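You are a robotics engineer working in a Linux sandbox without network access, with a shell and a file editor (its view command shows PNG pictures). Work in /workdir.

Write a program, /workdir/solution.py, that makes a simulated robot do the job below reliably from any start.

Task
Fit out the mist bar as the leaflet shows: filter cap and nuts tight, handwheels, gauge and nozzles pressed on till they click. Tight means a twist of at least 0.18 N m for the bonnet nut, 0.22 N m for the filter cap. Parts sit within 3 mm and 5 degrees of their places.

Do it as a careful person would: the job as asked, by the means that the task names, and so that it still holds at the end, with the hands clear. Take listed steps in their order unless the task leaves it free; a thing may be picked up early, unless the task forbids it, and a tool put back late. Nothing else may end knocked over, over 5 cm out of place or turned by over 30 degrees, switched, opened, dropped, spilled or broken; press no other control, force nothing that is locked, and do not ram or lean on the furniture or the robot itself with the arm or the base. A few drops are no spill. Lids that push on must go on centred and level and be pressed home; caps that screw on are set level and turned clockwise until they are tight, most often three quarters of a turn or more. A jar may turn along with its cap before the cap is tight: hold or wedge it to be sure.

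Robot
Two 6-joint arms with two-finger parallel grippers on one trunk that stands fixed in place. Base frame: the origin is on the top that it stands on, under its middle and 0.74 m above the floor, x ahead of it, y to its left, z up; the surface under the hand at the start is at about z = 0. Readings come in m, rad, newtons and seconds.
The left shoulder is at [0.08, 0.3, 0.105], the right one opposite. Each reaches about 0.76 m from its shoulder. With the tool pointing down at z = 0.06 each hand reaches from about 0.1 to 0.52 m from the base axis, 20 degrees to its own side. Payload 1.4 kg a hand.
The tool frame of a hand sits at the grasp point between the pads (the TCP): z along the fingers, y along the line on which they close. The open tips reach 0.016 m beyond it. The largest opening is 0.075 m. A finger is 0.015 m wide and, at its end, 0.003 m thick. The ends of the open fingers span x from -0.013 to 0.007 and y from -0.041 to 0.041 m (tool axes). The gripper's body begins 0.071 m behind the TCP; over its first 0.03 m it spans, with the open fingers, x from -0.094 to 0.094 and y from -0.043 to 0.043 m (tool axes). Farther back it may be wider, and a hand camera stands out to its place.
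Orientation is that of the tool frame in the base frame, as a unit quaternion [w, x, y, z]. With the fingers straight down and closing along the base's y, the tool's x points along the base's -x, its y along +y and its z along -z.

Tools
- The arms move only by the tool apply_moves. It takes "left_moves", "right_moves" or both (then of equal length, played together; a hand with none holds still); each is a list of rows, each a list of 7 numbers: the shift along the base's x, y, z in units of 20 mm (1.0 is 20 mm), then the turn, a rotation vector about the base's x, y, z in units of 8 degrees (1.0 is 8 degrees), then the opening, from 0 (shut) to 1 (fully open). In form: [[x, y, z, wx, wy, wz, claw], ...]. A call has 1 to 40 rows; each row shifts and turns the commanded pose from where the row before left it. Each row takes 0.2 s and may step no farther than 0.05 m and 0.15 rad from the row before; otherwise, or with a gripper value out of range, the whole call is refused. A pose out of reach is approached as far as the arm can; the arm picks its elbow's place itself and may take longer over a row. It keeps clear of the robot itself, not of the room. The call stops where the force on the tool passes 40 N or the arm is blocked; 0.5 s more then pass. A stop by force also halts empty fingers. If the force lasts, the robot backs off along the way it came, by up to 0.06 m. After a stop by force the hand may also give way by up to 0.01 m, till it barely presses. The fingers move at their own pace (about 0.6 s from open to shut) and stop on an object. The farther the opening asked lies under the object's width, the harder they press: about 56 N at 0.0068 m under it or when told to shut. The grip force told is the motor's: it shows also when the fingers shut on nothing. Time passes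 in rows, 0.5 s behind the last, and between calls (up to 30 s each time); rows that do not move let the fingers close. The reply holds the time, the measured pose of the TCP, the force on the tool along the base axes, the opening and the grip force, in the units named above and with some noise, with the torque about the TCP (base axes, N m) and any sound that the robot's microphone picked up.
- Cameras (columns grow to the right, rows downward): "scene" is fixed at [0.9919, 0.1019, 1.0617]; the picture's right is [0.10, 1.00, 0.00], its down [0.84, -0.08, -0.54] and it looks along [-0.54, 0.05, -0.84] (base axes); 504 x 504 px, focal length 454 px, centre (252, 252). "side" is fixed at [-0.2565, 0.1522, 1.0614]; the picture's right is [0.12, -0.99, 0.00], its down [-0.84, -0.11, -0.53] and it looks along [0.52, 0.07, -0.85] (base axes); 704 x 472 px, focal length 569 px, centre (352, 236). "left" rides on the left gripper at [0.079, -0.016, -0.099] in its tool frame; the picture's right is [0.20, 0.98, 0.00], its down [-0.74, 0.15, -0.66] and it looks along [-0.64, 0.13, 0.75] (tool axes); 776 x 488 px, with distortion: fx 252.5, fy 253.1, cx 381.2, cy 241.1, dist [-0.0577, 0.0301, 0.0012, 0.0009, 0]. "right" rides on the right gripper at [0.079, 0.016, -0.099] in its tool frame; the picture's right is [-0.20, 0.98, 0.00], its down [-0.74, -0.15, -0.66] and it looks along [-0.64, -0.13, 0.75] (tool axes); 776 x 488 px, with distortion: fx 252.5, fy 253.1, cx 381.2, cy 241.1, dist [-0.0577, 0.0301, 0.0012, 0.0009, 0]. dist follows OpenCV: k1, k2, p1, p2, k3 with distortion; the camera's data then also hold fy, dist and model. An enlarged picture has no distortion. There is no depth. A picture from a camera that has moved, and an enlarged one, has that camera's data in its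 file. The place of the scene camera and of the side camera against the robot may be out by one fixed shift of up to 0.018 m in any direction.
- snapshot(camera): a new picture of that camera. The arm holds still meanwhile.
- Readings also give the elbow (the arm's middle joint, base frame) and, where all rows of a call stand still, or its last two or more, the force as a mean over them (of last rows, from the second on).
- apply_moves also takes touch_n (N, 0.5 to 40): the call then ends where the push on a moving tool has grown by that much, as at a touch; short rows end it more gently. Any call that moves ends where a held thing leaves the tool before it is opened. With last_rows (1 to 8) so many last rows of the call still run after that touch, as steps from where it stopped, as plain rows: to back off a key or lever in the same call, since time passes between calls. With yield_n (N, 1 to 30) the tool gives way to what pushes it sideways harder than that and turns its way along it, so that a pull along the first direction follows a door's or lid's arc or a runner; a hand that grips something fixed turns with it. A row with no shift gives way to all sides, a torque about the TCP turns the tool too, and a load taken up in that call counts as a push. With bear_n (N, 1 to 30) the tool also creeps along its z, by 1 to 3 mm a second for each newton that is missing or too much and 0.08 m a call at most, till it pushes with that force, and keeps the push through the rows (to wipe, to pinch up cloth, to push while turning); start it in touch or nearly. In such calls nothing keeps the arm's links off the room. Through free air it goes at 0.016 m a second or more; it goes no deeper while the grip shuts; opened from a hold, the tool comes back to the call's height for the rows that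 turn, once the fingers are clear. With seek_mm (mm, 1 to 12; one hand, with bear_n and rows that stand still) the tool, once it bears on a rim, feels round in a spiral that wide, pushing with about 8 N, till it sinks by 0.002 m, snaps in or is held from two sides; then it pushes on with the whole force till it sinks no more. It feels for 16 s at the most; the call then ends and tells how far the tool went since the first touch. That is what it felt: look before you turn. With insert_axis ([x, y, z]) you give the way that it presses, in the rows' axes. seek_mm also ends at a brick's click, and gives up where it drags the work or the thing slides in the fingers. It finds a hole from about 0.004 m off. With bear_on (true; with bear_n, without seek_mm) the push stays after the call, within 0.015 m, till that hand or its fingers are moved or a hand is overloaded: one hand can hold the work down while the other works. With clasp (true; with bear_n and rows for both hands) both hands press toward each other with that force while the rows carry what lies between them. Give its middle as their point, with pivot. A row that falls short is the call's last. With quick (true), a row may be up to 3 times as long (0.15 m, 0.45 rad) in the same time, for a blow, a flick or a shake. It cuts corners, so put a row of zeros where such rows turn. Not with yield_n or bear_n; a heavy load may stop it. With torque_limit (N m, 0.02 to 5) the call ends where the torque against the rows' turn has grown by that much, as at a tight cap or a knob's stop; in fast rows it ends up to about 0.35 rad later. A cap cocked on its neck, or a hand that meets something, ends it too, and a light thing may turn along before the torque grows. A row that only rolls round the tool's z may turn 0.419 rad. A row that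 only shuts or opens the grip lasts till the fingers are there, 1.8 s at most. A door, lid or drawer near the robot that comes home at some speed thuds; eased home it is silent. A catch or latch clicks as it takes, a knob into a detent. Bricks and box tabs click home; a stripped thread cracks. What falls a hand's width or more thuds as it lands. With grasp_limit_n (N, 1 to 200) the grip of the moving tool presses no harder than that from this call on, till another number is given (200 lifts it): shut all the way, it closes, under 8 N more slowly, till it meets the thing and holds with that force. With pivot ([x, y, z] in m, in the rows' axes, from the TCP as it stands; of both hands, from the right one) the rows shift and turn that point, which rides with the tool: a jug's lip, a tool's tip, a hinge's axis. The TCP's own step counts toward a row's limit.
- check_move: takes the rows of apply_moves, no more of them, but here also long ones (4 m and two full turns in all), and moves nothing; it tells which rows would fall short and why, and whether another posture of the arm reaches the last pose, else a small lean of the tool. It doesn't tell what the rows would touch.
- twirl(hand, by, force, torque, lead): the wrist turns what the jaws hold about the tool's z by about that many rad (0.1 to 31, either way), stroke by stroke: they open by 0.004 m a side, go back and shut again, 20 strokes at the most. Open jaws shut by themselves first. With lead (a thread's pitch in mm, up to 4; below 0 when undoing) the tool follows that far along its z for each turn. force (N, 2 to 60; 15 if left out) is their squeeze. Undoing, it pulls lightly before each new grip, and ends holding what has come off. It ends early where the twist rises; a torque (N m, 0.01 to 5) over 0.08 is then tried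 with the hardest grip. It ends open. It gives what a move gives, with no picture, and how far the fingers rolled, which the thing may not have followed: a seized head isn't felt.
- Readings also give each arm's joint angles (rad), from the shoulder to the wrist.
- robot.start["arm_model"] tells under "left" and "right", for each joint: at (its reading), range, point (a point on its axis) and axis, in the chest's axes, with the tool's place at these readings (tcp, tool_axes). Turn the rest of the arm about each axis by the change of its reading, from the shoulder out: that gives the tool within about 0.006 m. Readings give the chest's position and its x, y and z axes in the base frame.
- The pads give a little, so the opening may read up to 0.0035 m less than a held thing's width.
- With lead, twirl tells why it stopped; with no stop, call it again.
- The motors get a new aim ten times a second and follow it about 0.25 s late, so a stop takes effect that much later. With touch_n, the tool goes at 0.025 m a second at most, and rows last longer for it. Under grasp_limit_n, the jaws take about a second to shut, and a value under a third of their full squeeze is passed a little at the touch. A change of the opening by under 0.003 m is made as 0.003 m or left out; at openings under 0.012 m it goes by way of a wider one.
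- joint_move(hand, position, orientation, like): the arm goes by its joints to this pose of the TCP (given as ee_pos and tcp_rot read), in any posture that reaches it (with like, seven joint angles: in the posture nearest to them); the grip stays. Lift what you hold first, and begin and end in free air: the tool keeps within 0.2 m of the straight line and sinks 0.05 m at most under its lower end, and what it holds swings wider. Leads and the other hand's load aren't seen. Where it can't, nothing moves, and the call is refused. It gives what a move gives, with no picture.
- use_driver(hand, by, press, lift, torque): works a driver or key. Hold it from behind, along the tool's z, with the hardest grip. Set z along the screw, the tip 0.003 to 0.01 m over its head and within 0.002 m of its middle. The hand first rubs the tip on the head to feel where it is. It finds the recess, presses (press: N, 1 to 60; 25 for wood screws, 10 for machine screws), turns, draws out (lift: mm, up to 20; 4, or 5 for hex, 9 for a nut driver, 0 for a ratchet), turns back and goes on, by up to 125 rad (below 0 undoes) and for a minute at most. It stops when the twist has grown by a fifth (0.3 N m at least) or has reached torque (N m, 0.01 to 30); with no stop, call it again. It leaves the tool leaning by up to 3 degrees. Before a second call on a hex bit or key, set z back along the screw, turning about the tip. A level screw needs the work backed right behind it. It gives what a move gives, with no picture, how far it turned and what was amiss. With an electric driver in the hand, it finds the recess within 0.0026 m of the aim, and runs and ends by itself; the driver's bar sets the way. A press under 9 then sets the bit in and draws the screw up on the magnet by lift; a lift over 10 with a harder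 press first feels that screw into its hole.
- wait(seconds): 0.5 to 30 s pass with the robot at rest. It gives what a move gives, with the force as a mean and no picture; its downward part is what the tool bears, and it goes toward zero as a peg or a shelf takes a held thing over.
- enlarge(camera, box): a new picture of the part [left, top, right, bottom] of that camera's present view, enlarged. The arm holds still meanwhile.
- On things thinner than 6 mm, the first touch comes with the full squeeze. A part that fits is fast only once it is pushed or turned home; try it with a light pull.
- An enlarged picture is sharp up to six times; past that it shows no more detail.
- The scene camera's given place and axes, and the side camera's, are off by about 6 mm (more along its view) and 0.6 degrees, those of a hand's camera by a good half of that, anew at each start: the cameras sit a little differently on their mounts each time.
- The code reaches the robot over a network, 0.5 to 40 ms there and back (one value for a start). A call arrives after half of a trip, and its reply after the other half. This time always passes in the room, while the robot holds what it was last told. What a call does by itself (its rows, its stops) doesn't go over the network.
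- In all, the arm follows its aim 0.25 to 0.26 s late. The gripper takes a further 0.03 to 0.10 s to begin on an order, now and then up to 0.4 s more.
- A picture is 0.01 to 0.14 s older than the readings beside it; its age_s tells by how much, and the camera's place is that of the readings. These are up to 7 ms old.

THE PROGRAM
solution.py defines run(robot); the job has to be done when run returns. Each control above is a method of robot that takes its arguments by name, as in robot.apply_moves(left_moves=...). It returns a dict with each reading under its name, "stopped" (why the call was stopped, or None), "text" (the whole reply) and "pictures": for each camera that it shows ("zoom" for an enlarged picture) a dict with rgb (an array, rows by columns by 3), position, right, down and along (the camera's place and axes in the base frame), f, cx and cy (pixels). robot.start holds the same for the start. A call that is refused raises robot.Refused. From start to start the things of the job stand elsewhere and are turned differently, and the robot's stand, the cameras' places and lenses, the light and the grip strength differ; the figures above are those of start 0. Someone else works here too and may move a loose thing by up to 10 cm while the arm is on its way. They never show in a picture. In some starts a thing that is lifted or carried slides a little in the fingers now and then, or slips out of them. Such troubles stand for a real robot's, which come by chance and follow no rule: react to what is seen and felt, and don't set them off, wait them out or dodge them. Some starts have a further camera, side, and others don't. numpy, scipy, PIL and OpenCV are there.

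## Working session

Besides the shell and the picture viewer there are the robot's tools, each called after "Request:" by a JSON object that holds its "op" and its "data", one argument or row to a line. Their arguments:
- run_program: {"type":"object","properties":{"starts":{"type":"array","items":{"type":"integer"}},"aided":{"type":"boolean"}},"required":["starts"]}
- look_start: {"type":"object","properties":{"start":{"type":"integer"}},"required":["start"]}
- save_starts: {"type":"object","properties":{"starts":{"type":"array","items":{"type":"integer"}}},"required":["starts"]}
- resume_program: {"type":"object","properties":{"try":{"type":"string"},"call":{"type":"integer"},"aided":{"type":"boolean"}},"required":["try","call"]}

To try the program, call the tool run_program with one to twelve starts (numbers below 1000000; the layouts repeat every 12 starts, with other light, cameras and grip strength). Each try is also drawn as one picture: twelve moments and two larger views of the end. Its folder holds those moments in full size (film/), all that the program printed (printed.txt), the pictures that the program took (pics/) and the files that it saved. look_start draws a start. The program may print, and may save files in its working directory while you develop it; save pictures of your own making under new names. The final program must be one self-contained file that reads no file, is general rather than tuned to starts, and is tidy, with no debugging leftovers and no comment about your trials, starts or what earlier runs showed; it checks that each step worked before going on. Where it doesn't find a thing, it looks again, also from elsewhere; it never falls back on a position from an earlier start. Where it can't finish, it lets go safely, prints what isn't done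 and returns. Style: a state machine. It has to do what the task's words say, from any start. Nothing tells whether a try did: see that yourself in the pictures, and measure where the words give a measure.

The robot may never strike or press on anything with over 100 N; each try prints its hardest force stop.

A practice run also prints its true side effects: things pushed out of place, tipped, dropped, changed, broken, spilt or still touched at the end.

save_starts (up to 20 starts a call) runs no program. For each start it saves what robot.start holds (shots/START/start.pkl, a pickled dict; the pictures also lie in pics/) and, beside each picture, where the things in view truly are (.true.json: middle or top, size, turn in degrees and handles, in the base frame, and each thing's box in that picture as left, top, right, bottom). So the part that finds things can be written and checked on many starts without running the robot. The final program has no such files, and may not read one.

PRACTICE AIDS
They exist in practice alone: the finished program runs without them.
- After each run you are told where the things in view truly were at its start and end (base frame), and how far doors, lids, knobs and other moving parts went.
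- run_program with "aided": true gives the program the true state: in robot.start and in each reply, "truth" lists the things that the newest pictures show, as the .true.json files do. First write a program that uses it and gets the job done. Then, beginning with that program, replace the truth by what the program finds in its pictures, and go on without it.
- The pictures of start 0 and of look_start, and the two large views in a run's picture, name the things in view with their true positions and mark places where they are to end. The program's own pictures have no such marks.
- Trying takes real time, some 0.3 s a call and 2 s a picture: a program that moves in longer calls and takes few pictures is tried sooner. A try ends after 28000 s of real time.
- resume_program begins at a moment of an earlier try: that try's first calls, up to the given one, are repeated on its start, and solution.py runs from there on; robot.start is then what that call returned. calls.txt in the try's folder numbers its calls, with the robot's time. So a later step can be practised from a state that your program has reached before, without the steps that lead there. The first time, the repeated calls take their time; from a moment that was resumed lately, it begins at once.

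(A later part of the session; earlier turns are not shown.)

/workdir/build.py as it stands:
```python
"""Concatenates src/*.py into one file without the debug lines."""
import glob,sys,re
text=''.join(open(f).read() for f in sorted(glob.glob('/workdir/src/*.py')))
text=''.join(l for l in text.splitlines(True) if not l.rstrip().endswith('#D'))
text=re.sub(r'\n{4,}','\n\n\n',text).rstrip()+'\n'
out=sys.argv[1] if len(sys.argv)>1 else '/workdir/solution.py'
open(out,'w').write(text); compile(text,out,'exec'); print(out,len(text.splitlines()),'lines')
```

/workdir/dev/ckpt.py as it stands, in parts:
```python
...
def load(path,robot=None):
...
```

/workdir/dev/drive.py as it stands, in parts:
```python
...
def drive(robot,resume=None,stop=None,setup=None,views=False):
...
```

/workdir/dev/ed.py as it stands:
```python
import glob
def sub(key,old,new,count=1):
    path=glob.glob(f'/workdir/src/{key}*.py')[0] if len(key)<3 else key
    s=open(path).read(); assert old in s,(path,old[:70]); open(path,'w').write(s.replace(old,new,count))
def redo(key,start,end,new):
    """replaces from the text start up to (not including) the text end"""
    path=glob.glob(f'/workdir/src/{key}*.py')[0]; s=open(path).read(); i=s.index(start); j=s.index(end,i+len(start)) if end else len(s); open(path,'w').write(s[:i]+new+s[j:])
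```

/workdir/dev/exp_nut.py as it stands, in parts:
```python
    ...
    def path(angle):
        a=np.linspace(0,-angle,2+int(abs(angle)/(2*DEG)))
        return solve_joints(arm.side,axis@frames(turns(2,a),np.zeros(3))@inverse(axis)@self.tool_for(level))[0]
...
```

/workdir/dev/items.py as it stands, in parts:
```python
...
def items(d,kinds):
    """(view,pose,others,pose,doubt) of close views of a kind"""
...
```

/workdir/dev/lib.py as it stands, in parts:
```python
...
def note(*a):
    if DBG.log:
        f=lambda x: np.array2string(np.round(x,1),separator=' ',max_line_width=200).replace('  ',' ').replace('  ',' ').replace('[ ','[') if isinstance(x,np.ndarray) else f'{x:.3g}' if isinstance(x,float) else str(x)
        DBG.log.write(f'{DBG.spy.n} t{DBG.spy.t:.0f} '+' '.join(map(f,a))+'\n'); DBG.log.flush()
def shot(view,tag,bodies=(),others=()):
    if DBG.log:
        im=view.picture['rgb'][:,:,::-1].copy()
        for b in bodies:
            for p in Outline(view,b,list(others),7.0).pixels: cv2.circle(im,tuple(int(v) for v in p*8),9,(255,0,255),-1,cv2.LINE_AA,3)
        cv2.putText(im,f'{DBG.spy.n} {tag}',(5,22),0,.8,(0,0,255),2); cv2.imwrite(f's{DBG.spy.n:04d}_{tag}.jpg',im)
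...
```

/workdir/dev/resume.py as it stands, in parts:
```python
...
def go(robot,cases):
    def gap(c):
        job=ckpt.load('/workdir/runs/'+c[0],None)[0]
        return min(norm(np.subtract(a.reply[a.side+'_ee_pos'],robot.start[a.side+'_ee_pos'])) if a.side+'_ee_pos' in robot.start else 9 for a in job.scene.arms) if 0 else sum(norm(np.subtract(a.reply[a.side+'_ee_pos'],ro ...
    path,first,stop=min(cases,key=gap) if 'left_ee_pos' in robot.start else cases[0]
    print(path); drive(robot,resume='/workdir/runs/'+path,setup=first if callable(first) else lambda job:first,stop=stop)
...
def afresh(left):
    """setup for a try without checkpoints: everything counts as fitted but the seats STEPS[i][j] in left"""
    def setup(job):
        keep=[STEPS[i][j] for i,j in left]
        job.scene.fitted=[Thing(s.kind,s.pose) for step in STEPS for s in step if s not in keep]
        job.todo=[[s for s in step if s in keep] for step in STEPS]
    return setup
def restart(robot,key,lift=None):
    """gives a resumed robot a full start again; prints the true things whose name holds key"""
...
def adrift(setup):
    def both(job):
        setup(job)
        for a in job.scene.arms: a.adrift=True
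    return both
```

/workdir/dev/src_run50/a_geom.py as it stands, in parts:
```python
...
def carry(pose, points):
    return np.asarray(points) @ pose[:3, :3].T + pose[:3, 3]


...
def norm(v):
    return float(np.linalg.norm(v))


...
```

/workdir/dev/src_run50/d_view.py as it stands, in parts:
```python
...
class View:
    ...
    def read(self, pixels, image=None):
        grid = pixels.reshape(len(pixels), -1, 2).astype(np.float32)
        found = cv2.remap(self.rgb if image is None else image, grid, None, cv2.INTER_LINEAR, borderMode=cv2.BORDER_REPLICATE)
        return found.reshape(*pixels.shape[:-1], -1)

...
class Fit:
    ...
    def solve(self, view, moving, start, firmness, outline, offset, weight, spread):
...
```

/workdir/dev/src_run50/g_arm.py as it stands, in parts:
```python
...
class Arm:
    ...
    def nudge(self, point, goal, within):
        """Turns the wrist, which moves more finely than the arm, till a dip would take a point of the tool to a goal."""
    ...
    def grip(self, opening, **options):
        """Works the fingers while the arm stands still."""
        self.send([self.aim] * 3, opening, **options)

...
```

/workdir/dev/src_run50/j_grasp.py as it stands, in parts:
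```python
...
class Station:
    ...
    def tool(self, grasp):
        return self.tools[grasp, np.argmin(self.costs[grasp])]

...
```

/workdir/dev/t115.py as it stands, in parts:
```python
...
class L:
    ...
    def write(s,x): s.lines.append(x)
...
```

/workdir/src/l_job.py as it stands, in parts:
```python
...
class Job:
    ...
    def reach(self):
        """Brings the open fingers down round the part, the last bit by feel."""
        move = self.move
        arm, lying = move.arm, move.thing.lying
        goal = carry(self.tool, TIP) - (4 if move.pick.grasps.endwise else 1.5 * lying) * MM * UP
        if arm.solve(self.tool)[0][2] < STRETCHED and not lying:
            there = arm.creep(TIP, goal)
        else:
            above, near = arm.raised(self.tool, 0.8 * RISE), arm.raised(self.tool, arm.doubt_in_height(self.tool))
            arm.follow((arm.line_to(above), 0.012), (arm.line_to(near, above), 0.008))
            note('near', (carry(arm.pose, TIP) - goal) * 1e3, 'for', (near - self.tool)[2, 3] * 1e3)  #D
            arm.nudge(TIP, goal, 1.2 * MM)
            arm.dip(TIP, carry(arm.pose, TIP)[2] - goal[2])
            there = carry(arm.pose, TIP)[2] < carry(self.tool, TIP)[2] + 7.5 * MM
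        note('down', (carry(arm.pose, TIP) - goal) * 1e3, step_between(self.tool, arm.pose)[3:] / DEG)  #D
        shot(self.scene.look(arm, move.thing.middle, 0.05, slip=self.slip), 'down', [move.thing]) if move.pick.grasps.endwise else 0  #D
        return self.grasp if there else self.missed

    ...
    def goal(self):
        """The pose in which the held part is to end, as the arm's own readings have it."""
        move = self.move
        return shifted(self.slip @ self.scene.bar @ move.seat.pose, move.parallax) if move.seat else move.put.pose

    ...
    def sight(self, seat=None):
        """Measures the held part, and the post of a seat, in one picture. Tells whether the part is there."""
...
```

```bash
cd /workdir && python - <<'E'
import sys; sys.path.insert(0,'/workdir/dev')
import lib,ckpt
from lib import *
for c in ["045 40 1298","048 58 1175","048 54 1212","041 28 1249","045 44 1363","048 51 86","048 51 203","048 51 1237","048 56 1311","048 56 1323","045 39 1195","045 42 417","048 53 1351"]:
    r,s,n=c.split(); job=ckpt.load(f'/workdir/runs/{r}_start{s}/c{int(n):04d}_reach.pkl',None)[0]
    print(c,job.move.thing.kind.name,job.move.arm.solve(job.tool)[0])
log=pickle.load(open('/workdir/runs/048_start51/log.pkl','rb'))['log']
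for e in log[1236:1242]: print(e['n'],e['name'],[ (k,v) for k,v in e['r'].items() if k.startswith('right') and ('joint a' in k or 'ee_pos' in k)], np.round(np.sum(e['args'].get('right_moves',[[0]*7]),0)[:6]*[20,20,20,8,8,8],1))
log=pickle.load(open('/workdir/runs/048_start58/log.pkl','rb'))['log']
for e in log[1174:1179]: print(e['n'],e['name'],[ (k,v) for k,v in e['r'].items() if k.startswith('right') and ('joint a' in k or 'ee_pos' in k)], np.round(np.sum(e['args'].get('right_moves',[[0]*7]),0)[:6]*[20,20,20,8,8,8],1))
E
```

```text
045 40 1298 orange nozzle [-0.3253  1.1122  0.6714  1.2502  0.4207 -1.8265]
048 58 1175 orange nozzle [-0.0565  0.9898  0.779   1.1315 -0.3679 -0.9659]
048 54 1212 orange nozzle [-0.6096  1.0729  0.7318  1.2505 -0.3307  1.8269]
041 28 1249 orange nozzle [-0.314   1.1234  0.6662  1.2476  0.4391 -1.8198]
045 44 1363 orange nozzle [-1.4383  0.9497  0.994   1.2693 -0.4934  0.5956]
048 51 86 filter screen [-0.5219  0.9531  0.7649  0.8036  0.2069  0.2836]
048 51 203 filter cap [1.0092 0.9927 0.7937 0.9261 0.316  0.5911]
048 51 1237 blue nozzle [-0.7454  1.1749  0.6375  0.4827  0.2268  0.2429]
048 56 1311 orange nozzle [-0.6689  1.1787  0.6093  0.5312  0.0827  0.0956]
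048 56 1323 orange nozzle [-0.6618  1.1439  0.6901  0.4675  0.1102  0.1234]
045 39 1195 blue nozzle [-0.7331  1.2568  0.4622  0.5944  0.242   0.2136]
045 42 417 cartridge [-0.5787  0.9426  0.9258  0.5023 -0.1754 -0.1641]
048 53 1351 orange nozzle [-0.2921  1.152   0.5871  0.8793  0.0685 -1.3024]
1237 enlarge [] [0 0 0 0 0 0]
1238 apply_moves [('right_ee_pos', [0.5488, -0.7694, 0.0413]), ('right_joint angles', [-0.731, 1.141, 0.0, 0.651, 0.426, 1.78, 0.276])] [ -2.4   1.8 -24.3   1.3   1.6  -0.1]
1239 apply_moves [('right_ee_pos', [0.5506, -0.7711, 0.0477]), ('right_joint angles', [-0.731, 1.145, 0.0, 0.628, 0.433, 1.778, 0.276])] [ -1.2   1.1 -16.5   1.    1.1   0. ]
1240 apply_moves [('right_ee_pos', [0.5502, -0.7712, 0.0473]), ('right_joint angles', [-0.731, 1.147, 0.0, 0.625, 0.436, 1.778, 0.276])] [ 1.2 -1.1 17.  -1.  -1.1 -0. ]
1241 apply_moves [('right_ee_pos', [0.55, -0.7707, 0.0466]), ('right_joint angles', [-0.731, 1.145, 0.0, 0.628, 0.436, 1.778, 0.276])] [0. 0. 0. 0. 0. 0.]
1242 apply_moves [('right_ee_pos', [0.5498, -0.7708, 0.0708]), ('right_joint angles', [-0.733, 1.1, 0.0, 0.642, 0.436, 1.778, 0.276])] [ 1.5 -1.4 22.9 -1.4 -1.6  0. ]
1175 enlarge [] [0 0 0 0 0 0]
1176 apply_moves [('right_ee_pos', [0.5894, -0.3025, 0.0345]), ('right_joint angles', [-0.061, 0.965, 0.0, 0.771, 1.124, 1.19, -0.888])] [ -4.2   1.3 -26.2   0.2   3.2  -0.3]
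1177 apply_moves [('right_ee_pos', [0.5898, -0.3025, 0.0298]), ('right_joint angles', [-0.061, 0.981, 0.0, 0.763, 1.127, 1.19, -0.888])] [ -2.1   0.1 -13.9   0.1   1.6   0. ]
1178 apply_moves [('right_ee_pos', [0.5894, -0.3023, 0.0306]), ('right_joint angles', [-0.061, 0.981, 0.0, 0.757, 1.133, 1.192, -0.888])] [ 1.1 -0.1  7.2 -0.  -0.8  0. ]
1179 apply_moves [('right_ee_pos', [0.589, -0.3029, 0.0307]), ('right_joint angles', [-0.063, 0.981, 0.0, 0.757, 1.134, 1.19, -0.888])] [0. 0. 0. 0. 0. 0.]
```

```bash
cd /workdir && python - <<'E'
import sys; sys.path.insert(0,'/workdir/dev')
from ed import *
sub('l','''        """Brings the open fingers down round the part, the last bit by feel."""
        move = self.move
        arm, lying = move.arm, move.thing.lying
''','''        """Brings the open fingers down round the part, the last bit by feel. A hand that is rolled over a lying part
        comes to stand on its lower finger, and gets further down as the fingers narrow."""
        move = self.move
        arm, lying, width = move.arm, move.thing.lying, move.pick.grasps.width[move.grasp]
''')
sub('l','''            arm.nudge(TIP, goal, 1.2 * MM)
            arm.dip(TIP, carry(arm.pose, TIP)[2] - goal[2])
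            there =''','''            for share in (1, 0.5, 0.3):
                if share < 1 and lying and abs(self.tool[2, 1]) > 0.15:
                    arm.grip(width + share * (move.pick.opening - width))
                arm.nudge(TIP, goal, 1.2 * MM)
                arm.dip(TIP, carry(arm.pose, TIP)[2] - goal[2])
                note('stage', share, (carry(arm.pose, TIP) - goal) * 1e3, arm.gap * 1e3, arm.read * 1e3)  #D
                if carry(arm.pose, TIP)[2] < goal[2] + 3.5 * MM:
                    break
            there =''')
E
cat > solution.py <<'E'
import sys; sys.path.insert(0,'/workdir/dev')
from resume import *
held=lambda job,name: name in ('bring','choose','look_back')
def run(robot): go(robot,[(c,None,held) for c in ('048_start53/c1351_reach.pkl','048_start51/c1237_reach.pkl','048_start56/c1311_reach.pkl','048_start58/c1175_reach.pkl')])
E
```

```text
(no output)
```

Request:
{"op": "resume_program", "data": {
  "try": "048_start53",
  "call": 1351
}}

```text
start 53: the program ran to its end; ended at 2566 s after 25 calls; force stops 0; side effects: mb jet3 is still touched; picture: runs/053_start53/film.png
truly, at the start (base frame, m): valve cartridge middle [0.827, -0.26, 0.029], turned -66.0 degrees; valve cartridge middle [0.784, -0.233, 0.029], turned -40.0 degrees; valve cartridge middle [0.622, -0.259, 0.029], turned 180.0 degrees; valve cartridge middle [0.58, -0.438, 0.029], turned -50.0 degrees; filter screen middle [0.364, 0.257, 0.031], turned 72.0 degrees; sealing ring middle [0.175, 0.059, 0.031], turned -45.0 degrees; bonnet nut middle [0.31, -0.515, 0.008], turned 113.0 degrees; red handwheel middle [0.204, -0.199, 0.008], turned 28.0 degrees; blue mist nozzle middle [0.397, -0.565, 0.009], turned -48.0 degrees;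 bonnet nut middle [0.364, -0.368, 0.008], turned 94.0 degrees; red handwheel middle [0.341, -0.277, 0.008], turned -55.0 degrees; orange mist nozzle middle [0.75, -0.285, 0.009], turned -4.0 degrees; bonnet nut middle [0.405, -0.311, 0.008], turned 47.0 degrees; red handwheel middle [0.261, -0.239, 0.008], turned -106.0 degrees; orange mist nozzle middle [0.652, -0.519, 0.009], turned 55.0 degrees; bonnet nut middle [0.42, -0.471, 0.008], turned 13.0 degrees
truly, at the end (base frame, m): valve cartridge middle [0.382, -0.17, 0.069], turned 103.0 degrees; valve cartridge middle [0.432, -0.219, 0.069], turned 10.0 degrees; valve cartridge middle [0.481, -0.269, 0.069], turned 149.0 degrees; valve cartridge middle [0.531, -0.318, 0.069], turned -51.0 degrees; filter screen middle [0.286, -0.074, 0.071], turned 33.0 degrees; sealing ring middle [0.287, -0.075, 0.069], turned -135.0 degrees; bonnet nut middle [0.53, -0.318, 0.065], turned -104.0 degrees; red handwheel middle [0.481, -0.269, 0.096], turned 37.0 degrees; blue mist nozzle middle [0.577, -0.272, 0.075], turned 120.0 degrees; bonnet nut middle [0.481, -0.269, 0.065], turned 168.0 degrees; orange mist nozzle middle [0.528, -0.223, 0.075], turned -108.0 degrees; bonnet nut middle [0.382, -0.17, 0.065], turned -82.0 degrees; red handwheel middle [0.432, -0.219, 0.096], turned -96.0 degrees; orange mist nozzle middle [0.654, -0.52, 0.039], turned -12.0 degrees; bonnet nut middle [0.431, -0.219, 0.065], turned 109.0 degrees; red handwheel middle [0.382, -0.17, 0.096], turned -20.0 degrees
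048_start53/c1351_reach.pkl
```

Request:
{"op": "resume_program", "data": {
  "try": "048_start51",
  "call": 1237
}}

```text
start 51: the program ran to its end; ended at 2378 s after 8 calls; force stops 0; side effects: mb jet4 is still touched; picture: runs/054_start51/film.png
truly, at the start (base frame, m): valve cartridge middle [0.494, -0.529, 0.029], turned 173.0 degrees; valve cartridge middle [0.34, -0.651, 0.029], turned 0.0 degrees; valve cartridge middle [0.314, -0.561, 0.029], turned -149.0 degrees; valve cartridge middle [0.25, -0.559, 0.029], turned -121.0 degrees; filter screen middle [0.571, -0.01, 0.031], turned 50.0 degrees; sealing ring middle [0.433, -0.03, 0.031], turned -88.0 degrees; bonnet nut middle [0.348, -0.049, 0.008], turned -43.0 degrees; red handwheel middle [0.11, -0.456, 0.008], turned 112.0 degrees; blue mist nozzle middle [0.278, -0.413, 0.014], turned -180.0 degrees; bonnet nut middle [0.122, -0.169, 0.008], turned -6.0 degrees; red handwheel middle [0.148, -0.039, 0.008], turned -177.0 degrees; orange mist nozzle middle [0.467, -0.401, 0.009], turned 25.0 degrees; bonnet nut middle [0.274, -0.634, 0.008], turned 93.0 degrees; red handwheel middle [0.242, -0.271, 0.008], turned 74.0 degrees; orange mist nozzle middle [0.133, -0.583, 0.009], turned -20.0 degrees; bonnet nut middle [0.566, -0.681, 0.008], turned -5.0 degrees
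truly, at the end (base frame, m): valve cartridge middle [0.35, -0.36, 0.069], turned 92.0 degrees; valve cartridge middle [0.35, -0.43, 0.069], turned 129.0 degrees; valve cartridge middle [0.349, -0.5, 0.069], turned -40.0 degrees; valve cartridge middle [0.35, -0.29, 0.069], turned -131.0 degrees; filter screen middle [0.351, -0.154, 0.071], turned 20.0 degrees; sealing ring middle [0.35, -0.156, 0.069], turned -120.0 degrees; bonnet nut middle [0.35, -0.5, 0.065], turned -52.0 degrees; red handwheel middle [0.35, -0.29, 0.096], turned -118.0 degrees; blue mist nozzle middle [0.417, -0.5, 0.075], turned -137.0 degrees; bonnet nut middle [0.35, -0.36, 0.065], turned -52.0 degrees; red handwheel middle [0.35, -0.36, 0.096], turned -148.0 degrees; orange mist nozzle middle [0.416, -0.36, 0.075], turned -63.0 degrees; bonnet nut middle [0.35, -0.43, 0.065], turned -112.0 degrees; red handwheel middle [0.349, -0.5, 0.096], turned -15.0 degrees; orange mist nozzle middle [0.417, -0.43, 0.075], turned -148.0 degrees; bonnet nut middle [0.35, -0.29, 0.065], turned 97.0 degrees
048_start51/c1237_reach.pkl
```

```bash
cd /workdir; for d in runs/053_* runs/054_*; do echo == $d; cut -c1-170 $d/log.txt; done
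```

```text
== runs/053_start53
1351 t0 > reach
1352 t2542 near [1.7 -0.7 15.6] for 12.4
1361 t2551    dip 15.6 left 4.02 gave -0.349 calls 9 lead 1.46
1362 t2552 stage 1 [-0.7 0.2 4.5] 32.6 [-284.6 1140.6 584.5 881.9 47.2 -1330.2]
1372 t2562    dip 3.89 left 1.83 gave -1.44 calls 8 lead 1.43
1373 t2562 stage 0.5 [0.8 -0.5 1.9] 22.7 [-284. 1140.5 598.7 861.8 50.2 -1330. ]
1373 t2562 down [0.8 -0.5 1.9] [-0.3 -0.3 -0.1]
1373 t2562 > grasp
1374 t2564 gap 10.4 width 11.6 force 54.1 [0.1 0.1 0.3 -0.1 -0.5 0.3]
1376 t2566 held 1 0.83 107 [0.7 -0.1 1.6 0.4 3.2 2.7] False
1376 t2566 sight  
1376 t2566 > bring
1376 t2566 real 11 robot 11 cpu 2
== runs/054_start51
1237 t0 > reach
1238 t2370 near [-0.2 0.6 6.6] for 13.3
1241 t2374    dip 5.55 left 0.59 gave -1.37 calls 2 lead 0.727
1242 t2374 stage 1 [-1. 1.3 -0.1] 64 [-732. 1147.5 666.4 416.5 207.4 276. ]
1242 t2374 down [-1. 1.3 -0.1] [0. -0.1 0.1]
1242 t2374 > grasp
1243 t2376 gap 22.9 width 20 force 52.5 [0.1 -0. 0.3 -1.3 0.4 -0.9]
1245 t2378 held 4 0.17 18 [-8.8 15.4 1.1 -408. -34.9 225.6] False
1245 t2378 sight  
1245 t2378 > bring
1245 t2378 real 11 robot 10 cpu 2
```

```bash
cd /workdir && python - <<'E'
import re
p='/workdir/src/l_job.py'; L=open(p).read().splitlines(True)
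drop=[l for l in L if l.rstrip().endswith('#D') and ('shot(self.scene.look' in l or 'shot(scene.look' in l or l.strip().startswith('self.sight(seat)'))]
print(len(drop)); open(p,'w').write(''.join(l for l in L if l not in drop))
E
cat > solution.py <<'E'
import sys; sys.path.insert(0,'/workdir/dev')
from resume import *
def run(robot):
    restart(robot,'orange')
    drive(robot,setup=adrift(afresh([(7,1)])),stop=lambda job,name: DBG.spy.t>3000)
E
sed -i 's/afresh(\[(7,1)\])/afresh([(7,0),(7,1)])/' solution.py; cat solution.py
```

```text
3
import sys; sys.path.insert(0,'/workdir/dev')
from resume import *
def run(robot):
    restart(robot,'orange')
    drive(robot,setup=adrift(afresh([(7,0),(7,1)])),stop=lambda job,name: DBG.spy.t>3000)
```

Request:
{"op": "resume_program", "data": {
  "try": "050_start65",
  "call": 1311,
  "aided": true
}}

```text
start 65: the program ran to its end; ended at 3001 s after 321 calls; force stops 0; side effects: none; picture: runs/055_start65/film.png
truly, at the start (base frame, m): valve cartridge middle [0.827, -0.26, 0.029], turned -66.0 degrees; valve cartridge middle [0.784, -0.233, 0.029], turned -40.0 degrees; valve cartridge middle [0.622, -0.259, 0.029], turned 180.0 degrees; valve cartridge middle [0.58, -0.438, 0.029], turned -50.0 degrees; filter screen middle [0.364, 0.257, 0.031], turned 72.0 degrees; sealing ring middle [0.175, 0.059, 0.031], turned -45.0 degrees; bonnet nut middle [0.31, -0.515, 0.008], turned 113.0 degrees; red handwheel middle [0.204, -0.199, 0.008], turned 28.0 degrees; blue mist nozzle middle [0.397, -0.565, 0.009], turned -48.0 degrees; bonnet nut middle [0.364, -0.368, 0.008], turned 94.0 degrees; red handwheel middle [0.341, -0.277, 0.008], turned -55.0 degrees; orange mist nozzle middle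 [0.75, -0.285, 0.009], turned -4.0 degrees; bonnet nut middle [0.405, -0.311, 0.008], turned 47.0 degrees; red handwheel middle [0.261, -0.239, 0.008], turned -106.0 degrees; orange mist nozzle middle [0.652, -0.519, 0.009], turned 55.0 degrees; bonnet nut middle [0.42, -0.471, 0.008], turned 13.0 degrees
truly, at the end (base frame, m): valve cartridge middle [0.382, -0.169, 0.07], turned -125.0 degrees; valve cartridge middle [0.431, -0.219, 0.069], turned 19.0 degrees; valve cartridge middle [0.481, -0.269, 0.07], turned -170.0 degrees; filter screen middle [0.287, -0.075, 0.071], turned -35.0 degrees; sealing ring middle [0.286, -0.074, 0.069], turned -113.0 degrees; bonnet nut middle [0.431, -0.219, 0.065], turned -76.0 degrees; red handwheel middle [0.382, -0.169, 0.096], turned 158.0 degrees; blue mist nozzle middle [0.577, -0.272, 0.075], turned 112.0 degrees; bonnet nut middle [0.481, -0.269, 0.065], turned -121.0 degrees; red handwheel middle [0.481, -0.269, 0.096], turned -45.0 degrees; orange mist nozzle middle [0.528, -0.222, 0.075], turned 176.0 degrees; bonnet nut middle [0.382, -0.17, 0.065], turned -103.0 degrees; red handwheel middle [0.53, -0.318, 0.096], turned -67.0 degrees; orange mist nozzle middle [0.798, -0.556, 0.009], turned -172.0 degrees; bonnet nut middle [0.53, -0.318, 0.065], turned 67.0 degrees; red handwheel middle [0.431, -0.219, 0.096], turned 59.0 degrees
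left [0.1894, 0.3011, 0.2363] [0.273, -0.013, 0.962, 0.004] 0.031 [0.003, -0.721, 0.0, 1.843, 1.466, 1.588, 0.026] [([0.528, -0.222, 0.075], 176.0), ([0.724, -0.551, 0.009], -15.0)]
right [0.5911, -0.5617, 0.2689] [0.207, -0.291, 0.829, -0.43] 0.0331 [-0.281, 0.726, 0.0, 0.656, 0.827, 1.988, -1.169] [([0.528, -0.222, 0.075], 176.0), ([0.724, -0.551, 0.009], -15.0)]
```

```bash
cd /workdir; grep -a -E "MOVE| seen | near | dip |stage| gap |MISSED|no move|GIVE|held|FITTED|BAULK|rethink|put down" runs/055_start65/log.txt | cut -c1-170 | head -70
```

```text
79 t2647 MOVE orange nozzle [718.4 -559.7 9.1] right tilt -86.3 h [0. 0. 48.6] skew 0 cost 22.3 table [365.8 -523.5 7.3]
85 t2674 seen [0.8 1. 0. ] slip [0. 0. -1.3] arm off [0.3 -0.9 -1.9 -0.7 0.8 35.1]
87 t2675 seen [0.5 0.3 0. ] slip [0. -0. -0.8] arm off [-0. 0.9 -2.8 1. 3.5 4. ]
88 t2678 near [4. -0.6 22. ] for 13.8
93 t2683    dip 19.9 left 18 gave 4.62 calls 4 lead 0.913
94 t2684 stage 1 [3.6 -0.7 18.1] 25.9 [-346.5 1245.8 519.7 542.7 -130.9 -1712.1]
103 t2693    dip 12.5 left 2.3 gave 3.58 calls 7 lead 0.853
104 t2693 stage 0.5 [1.1 0.2 2.3] 19.1 [-346.9 1265.6 524.7 544.3 -130.9 -1712.1]
105 t2695 gap 0 width 11.6 force 41.9 [0. -0. 0. -0. -0.1 -0. ]
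105 t2695 MISSED
108 t2698 MOVE orange nozzle [735. -562.6 9.1] right tilt -82.5 h [0. 0. 38.] skew 0 cost 25.9 table [385.8 -508.4 7.3]
112 t2705 seen [1.1 -1. -0. ] slip [0. 0. 4.9] arm off [0. 0.1 -7.6 2.8 -3.2 13. ]
113 t2708 near [2.4 -1.1 16.9] for 14.2
118 t2713    dip 16.9 left 15.9 gave 1.91 calls 5 lead 1.19
119 t2714 stage 1 [3.7 -1.4 17.3] 33.1 [-369.2 1294.8 451.6 507.6 -284.5 -1766.1]
125 t2720    dip 27.3 left 6.41 gave 3.05 calls 4 lead 0.195
126 t2721 stage 0.5 [2. -0.5 6.9] 22 [-368.4 1329.9 402.9 545. -284.7 -1766. ]
129 t2724    dip 5.96 left -2.71 gave -5.57 calls 1 lead 0.66
130 t2725 stage 0.3 [0.9 -0. 4.4] 18 [-369. 1334.3 396.9 555.5 -284.6 -1765.9]
131 t2726 gap 0 width 11.6 force 41.7 [1.3 -0.5 5.1 -3.9 -10. -0. ]
131 t2726 MISSED
134 t2730 MOVE orange nozzle [739.2 -565.5 9.1] right tilt 103 h [0. 0. 43.5] skew 0 cost 26.7 table [349.6 -506.3 7.3]
139 t2745 seen [5.7 -0.7 0. ] slip [0. -0. -3.7] arm off [-7.2 -0.8 -7.5 4.8 9. -9.9]
139 t2745 MOVE orange nozzle [744.9 -566.1 9.1] right tilt 105 h [0. 0. 43.] skew 0 cost 27.9 table [226. -525.3 7.3]
143 t2751 seen [-0.3 -0.5 0. ] slip [-0. -0. -4.] arm off [-1.5 2.8 -6.7 5.3 16.7 2.1]
144 t2754 near [5.7 -1.5 24.9] for 14.5
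150 t2761    dip 24.8 left 23.4 gave 2.85 calls 4 lead 1
151 t2761 stage 1 [6.6 -1.7 24.7] 25.9 [-412. 1292.9 553.1 241.2 35.2 1337. ]
163 t2775    dip 19.9 left 16.7 gave 0.127 calls 7 lead 1.4
164 t2775 stage 0.5 [6. -2.2 18.5] 18.7 [-412.6 1300.4 556.9 236.7 38.5 1337. ]
170 t2782    dip 16.8 left 15.7 gave 2.57 calls 2 lead 0.781
171 t2783 stage 0.3 [4.4 -2.2 16.1] 15.8 [-413. 1305.4 544. 257.1 38.1 1339.2]
171 t2783 MISSED
174 t2787 MOVE orange nozzle [733.8 -564.9 9.1] right tilt 97.4 h [0. 0. 42.] skew 0 cost 28.5 table [416.4 -499.9 7.3]
178 t2793 seen [1.5 1. 0. ] slip [0. 0. -4.6] arm off [-2.8 0. 1.2 -0.1 9.4 -5.2]
179 t2797 near [3.1 -2.2 24.9] for 14.2
180 t2798    dip 24.9 left 24.7 gave 3 calls 1 lead 0.694
181 t2799 stage 1 [3.4 -2.3 26.3] 25.9 [-444.4 1281.5 528.8 341.6 -85.7 1347.1]
186 t2804    dip 22.1 left 21.4 gave 2.15 calls 3 lead 0.911
187 t2805 stage 0.5 [4.4 -2.6 21.6] 18.7 [-445.4 1285.1 544.7 315.6 -88.5 1347.1]
197 t2817    dip 20.8 left 20.3 gave 5.79 calls 3 lead 0.769
198 t2818 stage 0.3 [4.4 -1.8 20.9] 15.8 [-444. 1286. 544.7 317.7 -86.5 1347. ]
198 t2818 MISSED
201 t2822 MOVE orange nozzle [738.2 -566.6 9.1] right tilt -84.1 h [0. 0. 48.] skew 0 cost 28.8 table [313. -397.3 7.3]
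206 t2839 seen [5.3 1.9 0. ] slip [0. 0. 10.1] arm off [-2.7 -4.2 -2.3 0.5 -15.2 -1.5]
208 t2843 seen [-1.7 3.2 0. ] slip [0. 0. -0.1] arm off [4.7 -0.4 -0.6 4. 19.7 14.2]
209 t2847 near [1.9 -1.3 19.5] for 14.2
216 t2854    dip 19.5 left 4.8 gave 5.81 calls 7 lead 0.665
217 t2854 stage 1 [1.7 -0.8 5. ] 25.9 [-373.3 1252.1 627.1 343.7 -250. -1756.1]
221 t2858    dip 4.02 left 1.59 gave 2.8 calls 3 lead 0.79
222 t2859 stage 0.5 [1.6 -0.6 1.6] 18.7 [-373. 1259. 622.4 345. -250. -1756.2]
223 t2860 gap 0 width 11.6 force 42.2 [0. -0. 0. -0. -0. -0.]
223 t2860 MISSED
226 t2864 MOVE orange nozzle [759.9 -564.7 9.1] right tilt -80.2 h [0. 0. 47.5] skew 0 cost 31.8 table [315.1 -544.  7.3]
230 t2871 seen [-2.4 -1.9 0. ] slip [0. 0. -1.5] arm off [1.8 1.7 -2.3 3.6 4.1 16.1]
231 t2874 near [1.1 -1.8 11.9] for 14.8
240 t2883    dip 12 left 6.1 gave -1.84 calls 8 lead 1.41
241 t2884 stage 1 [0.7 -0.7 6.3] 25.9 [-421.9 1318.9 627. 138.1 -477.9 -1822. ]
250 t2892    dip 7.03 left 3.42 gave 0.435 calls 8 lead 1.41
251 t2893 stage 0.5 [0.6 -1. 3.9] 18.7 [-423.2 1322.8 628.4 134.4 -478.1 -1822. ]
261 t2902    dip 3.95 left 1.51 gave -1.22 calls 9 lead 1.37
262 t2903 stage 0.3 [0.6 -1.2 2. ] 15.8 [-423.2 1324.5 635. 122.1 -479.6 -1822. ]
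263 t2904 gap 0 width 11.6 force 41.2 [0. -0.1 0.4 -0.2 -0.5 -0. ]
263 t2904 MISSED
266 t2908 no move for orange nozzle [array([ 791.188 , -567.4813,    9.1236])]
269 t2914 no move for orange nozzle [array([ 791.188 , -567.4813,    9.1236])]
271 t2921 no move for orange nozzle [array([ 791.188 , -567.4813,    9.1236])]
274 t2926 no move for orange nozzle [array([ 791.188 , -567.4813,    9.1236])]
276 t2936 no move for orange nozzle [array([ 791.188 , -567.4813,    9.1236])]
279 t2940 no move for orange nozzle [array([ 791.188 , -567.4813,    9.1236])]
```

```bash
cd /workdir; cat > dev/t125.py <<'E'
"""jumps of resting things in the truth of aided runs while no hand was low near them"""
import glob,sys,pickle,numpy as np
S={'left':np.array([.08,.3]),'right':np.array([.08,-.3])}
r_of=lambda p:min(np.linalg.norm(np.array(p[:2])-s) for s in S.values())
for d in sorted(sum((glob.glob(f'/workdir/runs/{r}_start*') for r in sys.argv[1:]),[])):
    try: log=pickle.load(open(d+'/log.pkl','rb'))['log']
    except Exception: continue
    known=[];hands=[];out=[]
    for e in log:
        r=e['r']
        for s in S:
            if s+'_ee_pos' in r: hands.append((e['n'],r[s+'_ee_pos']))
        T=r.get('truth'); T=T.get('things',[]) if isinstance(T,dict) else T
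        if not T or e['name']!='enlarge': continue
        for t in T:
            if 'centre' not in t: continue
            c=np.array(t['centre'])
            same=[k for k in known if k['name']==t['name'] and np.linalg.norm(k['c']-c)<.012]
            if same: same[0].update(n=e['n'],c=c); continue
            if e['n']>70 and c[2]<.045:
                touched=min([np.linalg.norm(np.array(h)-c) for n,h in hands[-60:]])
                if touched>.03:
                    cand=[k for k in known if k['name']==t['name'] and abs(k['c'][2]-c[2])<.003 and np.linalg.norm(k['c']-c)<.11 and not any(np.linalg.norm(np.array(u['centre'])-k['c'])<.005 for u in T if 'centre' in u) and min(np.linalg.norm(np.array(h)-k['c']) for n,h in hands)>.028]
                    if cand:
                        k=min(cand,key=lambda k:np.linalg.norm(k['c']-c)); out.append('%d %s %.0fmm r %.2f>%.2f'%(e['n'],t['name'].split()[-1],np.linalg.norm(k['c']-c)*1e3,r_of(k['c']),r_of(c))); known.remove(k) if 0 else k.update(c=c,n=e['n']); continue
            known.append(dict(name=t['name'],c=c,n=e['n']))
    if out: print(d.split('/')[-1],'; '.join(out))
E
python dev/t125.py 041 045 048; grep -n "class Draw" -A48 dev/src_ctx8/*.py | cut -d- -f3- | cut -c1-170 | head -70
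```

```text
041_start24 95 screen 92mm r 0.36>0.27; 1047 nozzle 75mm r 0.28>0.20; 1071 nozzle 52mm r 0.21>0.19; 1136 nozzle 83mm r 0.32>0.26; 1203 nozzle 79mm r 0.32>0.26
041_start25 1358 nozzle 37mm r 0.22>0.24
041_start29 130 screen 51mm r 0.29>0.24
041_start31 1343 nozzle 60mm r 0.35>0.38
041_start32 1200 nozzle 77mm r 0.38>0.46
041_start34 1366 nozzle 73mm r 0.30>0.33
045_start36 76 screen 70mm r 0.36>0.41; 1319 nozzle 75mm r 0.28>0.22; 1403 nozzle 91mm r 0.32>0.25; 1489 nozzle 78mm r 0.32>0.27
045_start37 1533 nozzle 80mm r 0.20>0.28; 1556 nozzle 72mm r 0.19>0.20; 1580 nozzle 25mm r 0.28>0.28; 1630 nozzle 36mm r 0.28>0.26; 1653 nozzle 25mm r 0.20>0.22
045_start38 1344 nozzle 33mm r 0.27>0.24
045_start39 756 nut 94mm r 0.62>0.71
045_start44 1381 nozzle 91mm r 0.43>0.42
048_start48 1380 nozzle 83mm r 0.32>0.29
048_start51 567 nut 66mm r 0.39>0.35
048_start59 477 nut 57mm r 0.22>0.18
dev/src_ctx8/j_grasp.py:220:class Draw:
    """How the shut fingertips, laid flat on a part that is too far to grasp or on the rack that bears it, draw it nearer."""

    def __init__(self, scene, thing):
        self.thing, self.arm = thing, min(scene.arms, key=lambda arm: norm(thing.middle - shoulder(arm.side)))
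        self.rack = next((rack for rack in scene.all_of(SMALL_RACK) if norm(carry(rack.pose @ PEG.pose, PEG_STEP * UP) - thing.middle) < 0.015), None)
        inward = unit((shoulder(self.arm.side) - thing.middle) * [1, 1, 0])
        top = np.r_[thing.middle[:2], carry(thing.pose, thing.kind.skin.points)[:, 2].max()]
        if self.rack:
            self.force, self.way, tips = 6, inward * min(0.024, 0.044 - norm(self.rack.drawn)), [top - inward * out for out in (0.008, 0, -0.006)]
        elif thing.lying or thing.kind is RING:
            self.force, self.way, tips = 2, inward * 0.07, [top * [1, 1, 0.5] - inward * out for out in (0.02, 0.012, 0.004, -0.004, -0.012)]
        else:
            self.force, self.way, tips = 1, inward * 0.06, [top - inward * out for out in (0.002, -0.002)]
        heading = rot_z(math.atan2(-inward[1], -inward[0]))
        rots = [heading @ rot_y((90 + slope) * DEG) @ rot_z(roll * DEG) for slope in range(10, 48, 3) for roll in (-90, 90)]
        tools = np.array([[frame(rot, tip - rot @ TIP + 4 * MM * UP) for rot in rots] for tip in tips])
        room = Room(scene, self.arm, [thing])
        costs = sum(tool_costs(room, frame(None, self.way * part) @ tools, 0, 0.025, touching=True) for part in (0, 0.5, 1))
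        costs += 1.5 * np.arange(len(tips))[:, None] + 3 * (tools[..., 2, 2] + 0.45) ** 2
        self.tool, self.possible = tools.reshape(-1, 4, 4)[np.argmin(costs)], np.isfinite(costs).any() and self.way @ inward > 5 * MM
```

```bash
cd /workdir && python - <<'E'
import sys; sys.path.insert(0,'/workdir/dev')
from ed import *
redo('l','''            for share in (1, 0.5, 0.3):''','''        note('down',''','''            high, shares = np.inf, [0.5, 0.3, 0.3]
            for _ in range(4):
                if high < 0.01 and lying and abs(self.tool[2, 1]) > 0.15:
                    arm.grip(width + shares.pop(0) * (move.pick.opening - width))
                arm.nudge(TIP, goal, 1.2 * MM)
                arm.dip(TIP, carry(arm.pose, TIP)[2] - goal[2])
                high, before = carry(arm.pose, TIP)[2] - goal[2], high
                note('stage', (carry(arm.pose, TIP) - goal) * 1e3, arm.gap * 1e3, arm.read * 1e3)  #D
                if high < 3.5 * MM or high < 6 * MM and abs(before - high) < MM:
                    break
            there = carry(arm.pose, TIP)[2] < carry(self.tool, TIP)[2] + 7.5 * MM
''')
E
sed -n '/def reach(self)/,/def reach_ring/p' src/l_job.py; cp dev/batch_stub.py solution.py; python build.py /tmp/b.py; rm -rf dev/src_run56; cp -r src dev/src_run56; df -h /workdir | tail -1
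```

```text
    def reach(self):
        """Brings the open fingers down round the part, the last bit by feel. A hand that is rolled over a lying part
        comes to stand on its lower finger, and gets further down as the fingers narrow."""
        move = self.move
        arm, lying, width = move.arm, move.thing.lying, move.pick.grasps.width[move.grasp]
        goal = carry(self.tool, TIP) - (4 if move.pick.grasps.endwise else 1.5 * lying) * MM * UP
        if arm.solve(self.tool)[0][2] < STRETCHED and not lying:
            there = arm.creep(TIP, goal)
        else:
            above, near = arm.raised(self.tool, 0.8 * RISE), arm.raised(self.tool, arm.doubt_in_height(self.tool))
            arm.follow((arm.line_to(above), 0.012), (arm.line_to(near, above), 0.008))
            note('near', (carry(arm.pose, TIP) - goal) * 1e3, 'for', (near - self.tool)[2, 3] * 1e3)  #D
            high, shares = np.inf, [0.5, 0.3, 0.3]
            for _ in range(4):
                if high < 0.01 and lying and abs(self.tool[2, 1]) > 0.15:
                    arm.grip(width + shares.pop(0) * (move.pick.opening - width))
                arm.nudge(TIP, goal, 1.2 * MM)
                arm.dip(TIP, carry(arm.pose, TIP)[2] - goal[2])
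                high, before = carry(arm.pose, TIP)[2] - goal[2], high
                note('stage', (carry(arm.pose, TIP) - goal) * 1e3, arm.gap * 1e3, arm.read * 1e3)  #D
                if high < 3.5 * MM or high < 6 * MM and abs(before - high) < MM:
                    break
            there = carry(arm.pose, TIP)[2] < carry(self.tool, TIP)[2] + 7.5 * MM
        note('down', (carry(arm.pose, TIP) - goal) * 1e3, step_between(self.tool, arm.pose)[3:] / DEG)  #D
        return self.grasp if there else self.missed

    def reach_ring(self):
/tmp/b.py 2760 lines
/dev/vda        252G   26G   56G  32% /
```

```bash
cd /workdir && python - <<'E'
import sys; sys.path.insert(0,'/workdir/dev')
from ed import *
redo('l','''            high, shares = np.inf''','''        note('down',''','''            high = np.inf
            for _ in range(4):
                if high < 0.01 and lying and abs(self.tool[2, 1]) > 0.15:
                    arm.grip(max((arm.opening + width) / 2, width + 6 * MM))
                arm.nudge(TIP, goal, 1.2 * MM)
                arm.dip(TIP, carry(arm.pose, TIP)[2] - goal[2])
                high = carry(arm.pose, TIP)[2] - goal[2]
                note('stage', (carry(arm.pose, TIP) - goal) * 1e3, arm.gap * 1e3, arm.read * 1e3)  #D
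                if high < 3.5 * MM:
                    break
            there = high < 8 * MM
''')
E
python build.py /tmp/b.py; rm -rf dev/src_run56; cp -r src dev/src_run56; cat solution.py
```

```text
/tmp/b.py 2760 lines
import sys; sys.path.insert(0,'/workdir/dev')
from drive import *
def run(robot): drive(robot,stop=lambda job,name: DBG.spy.t>4000)
```

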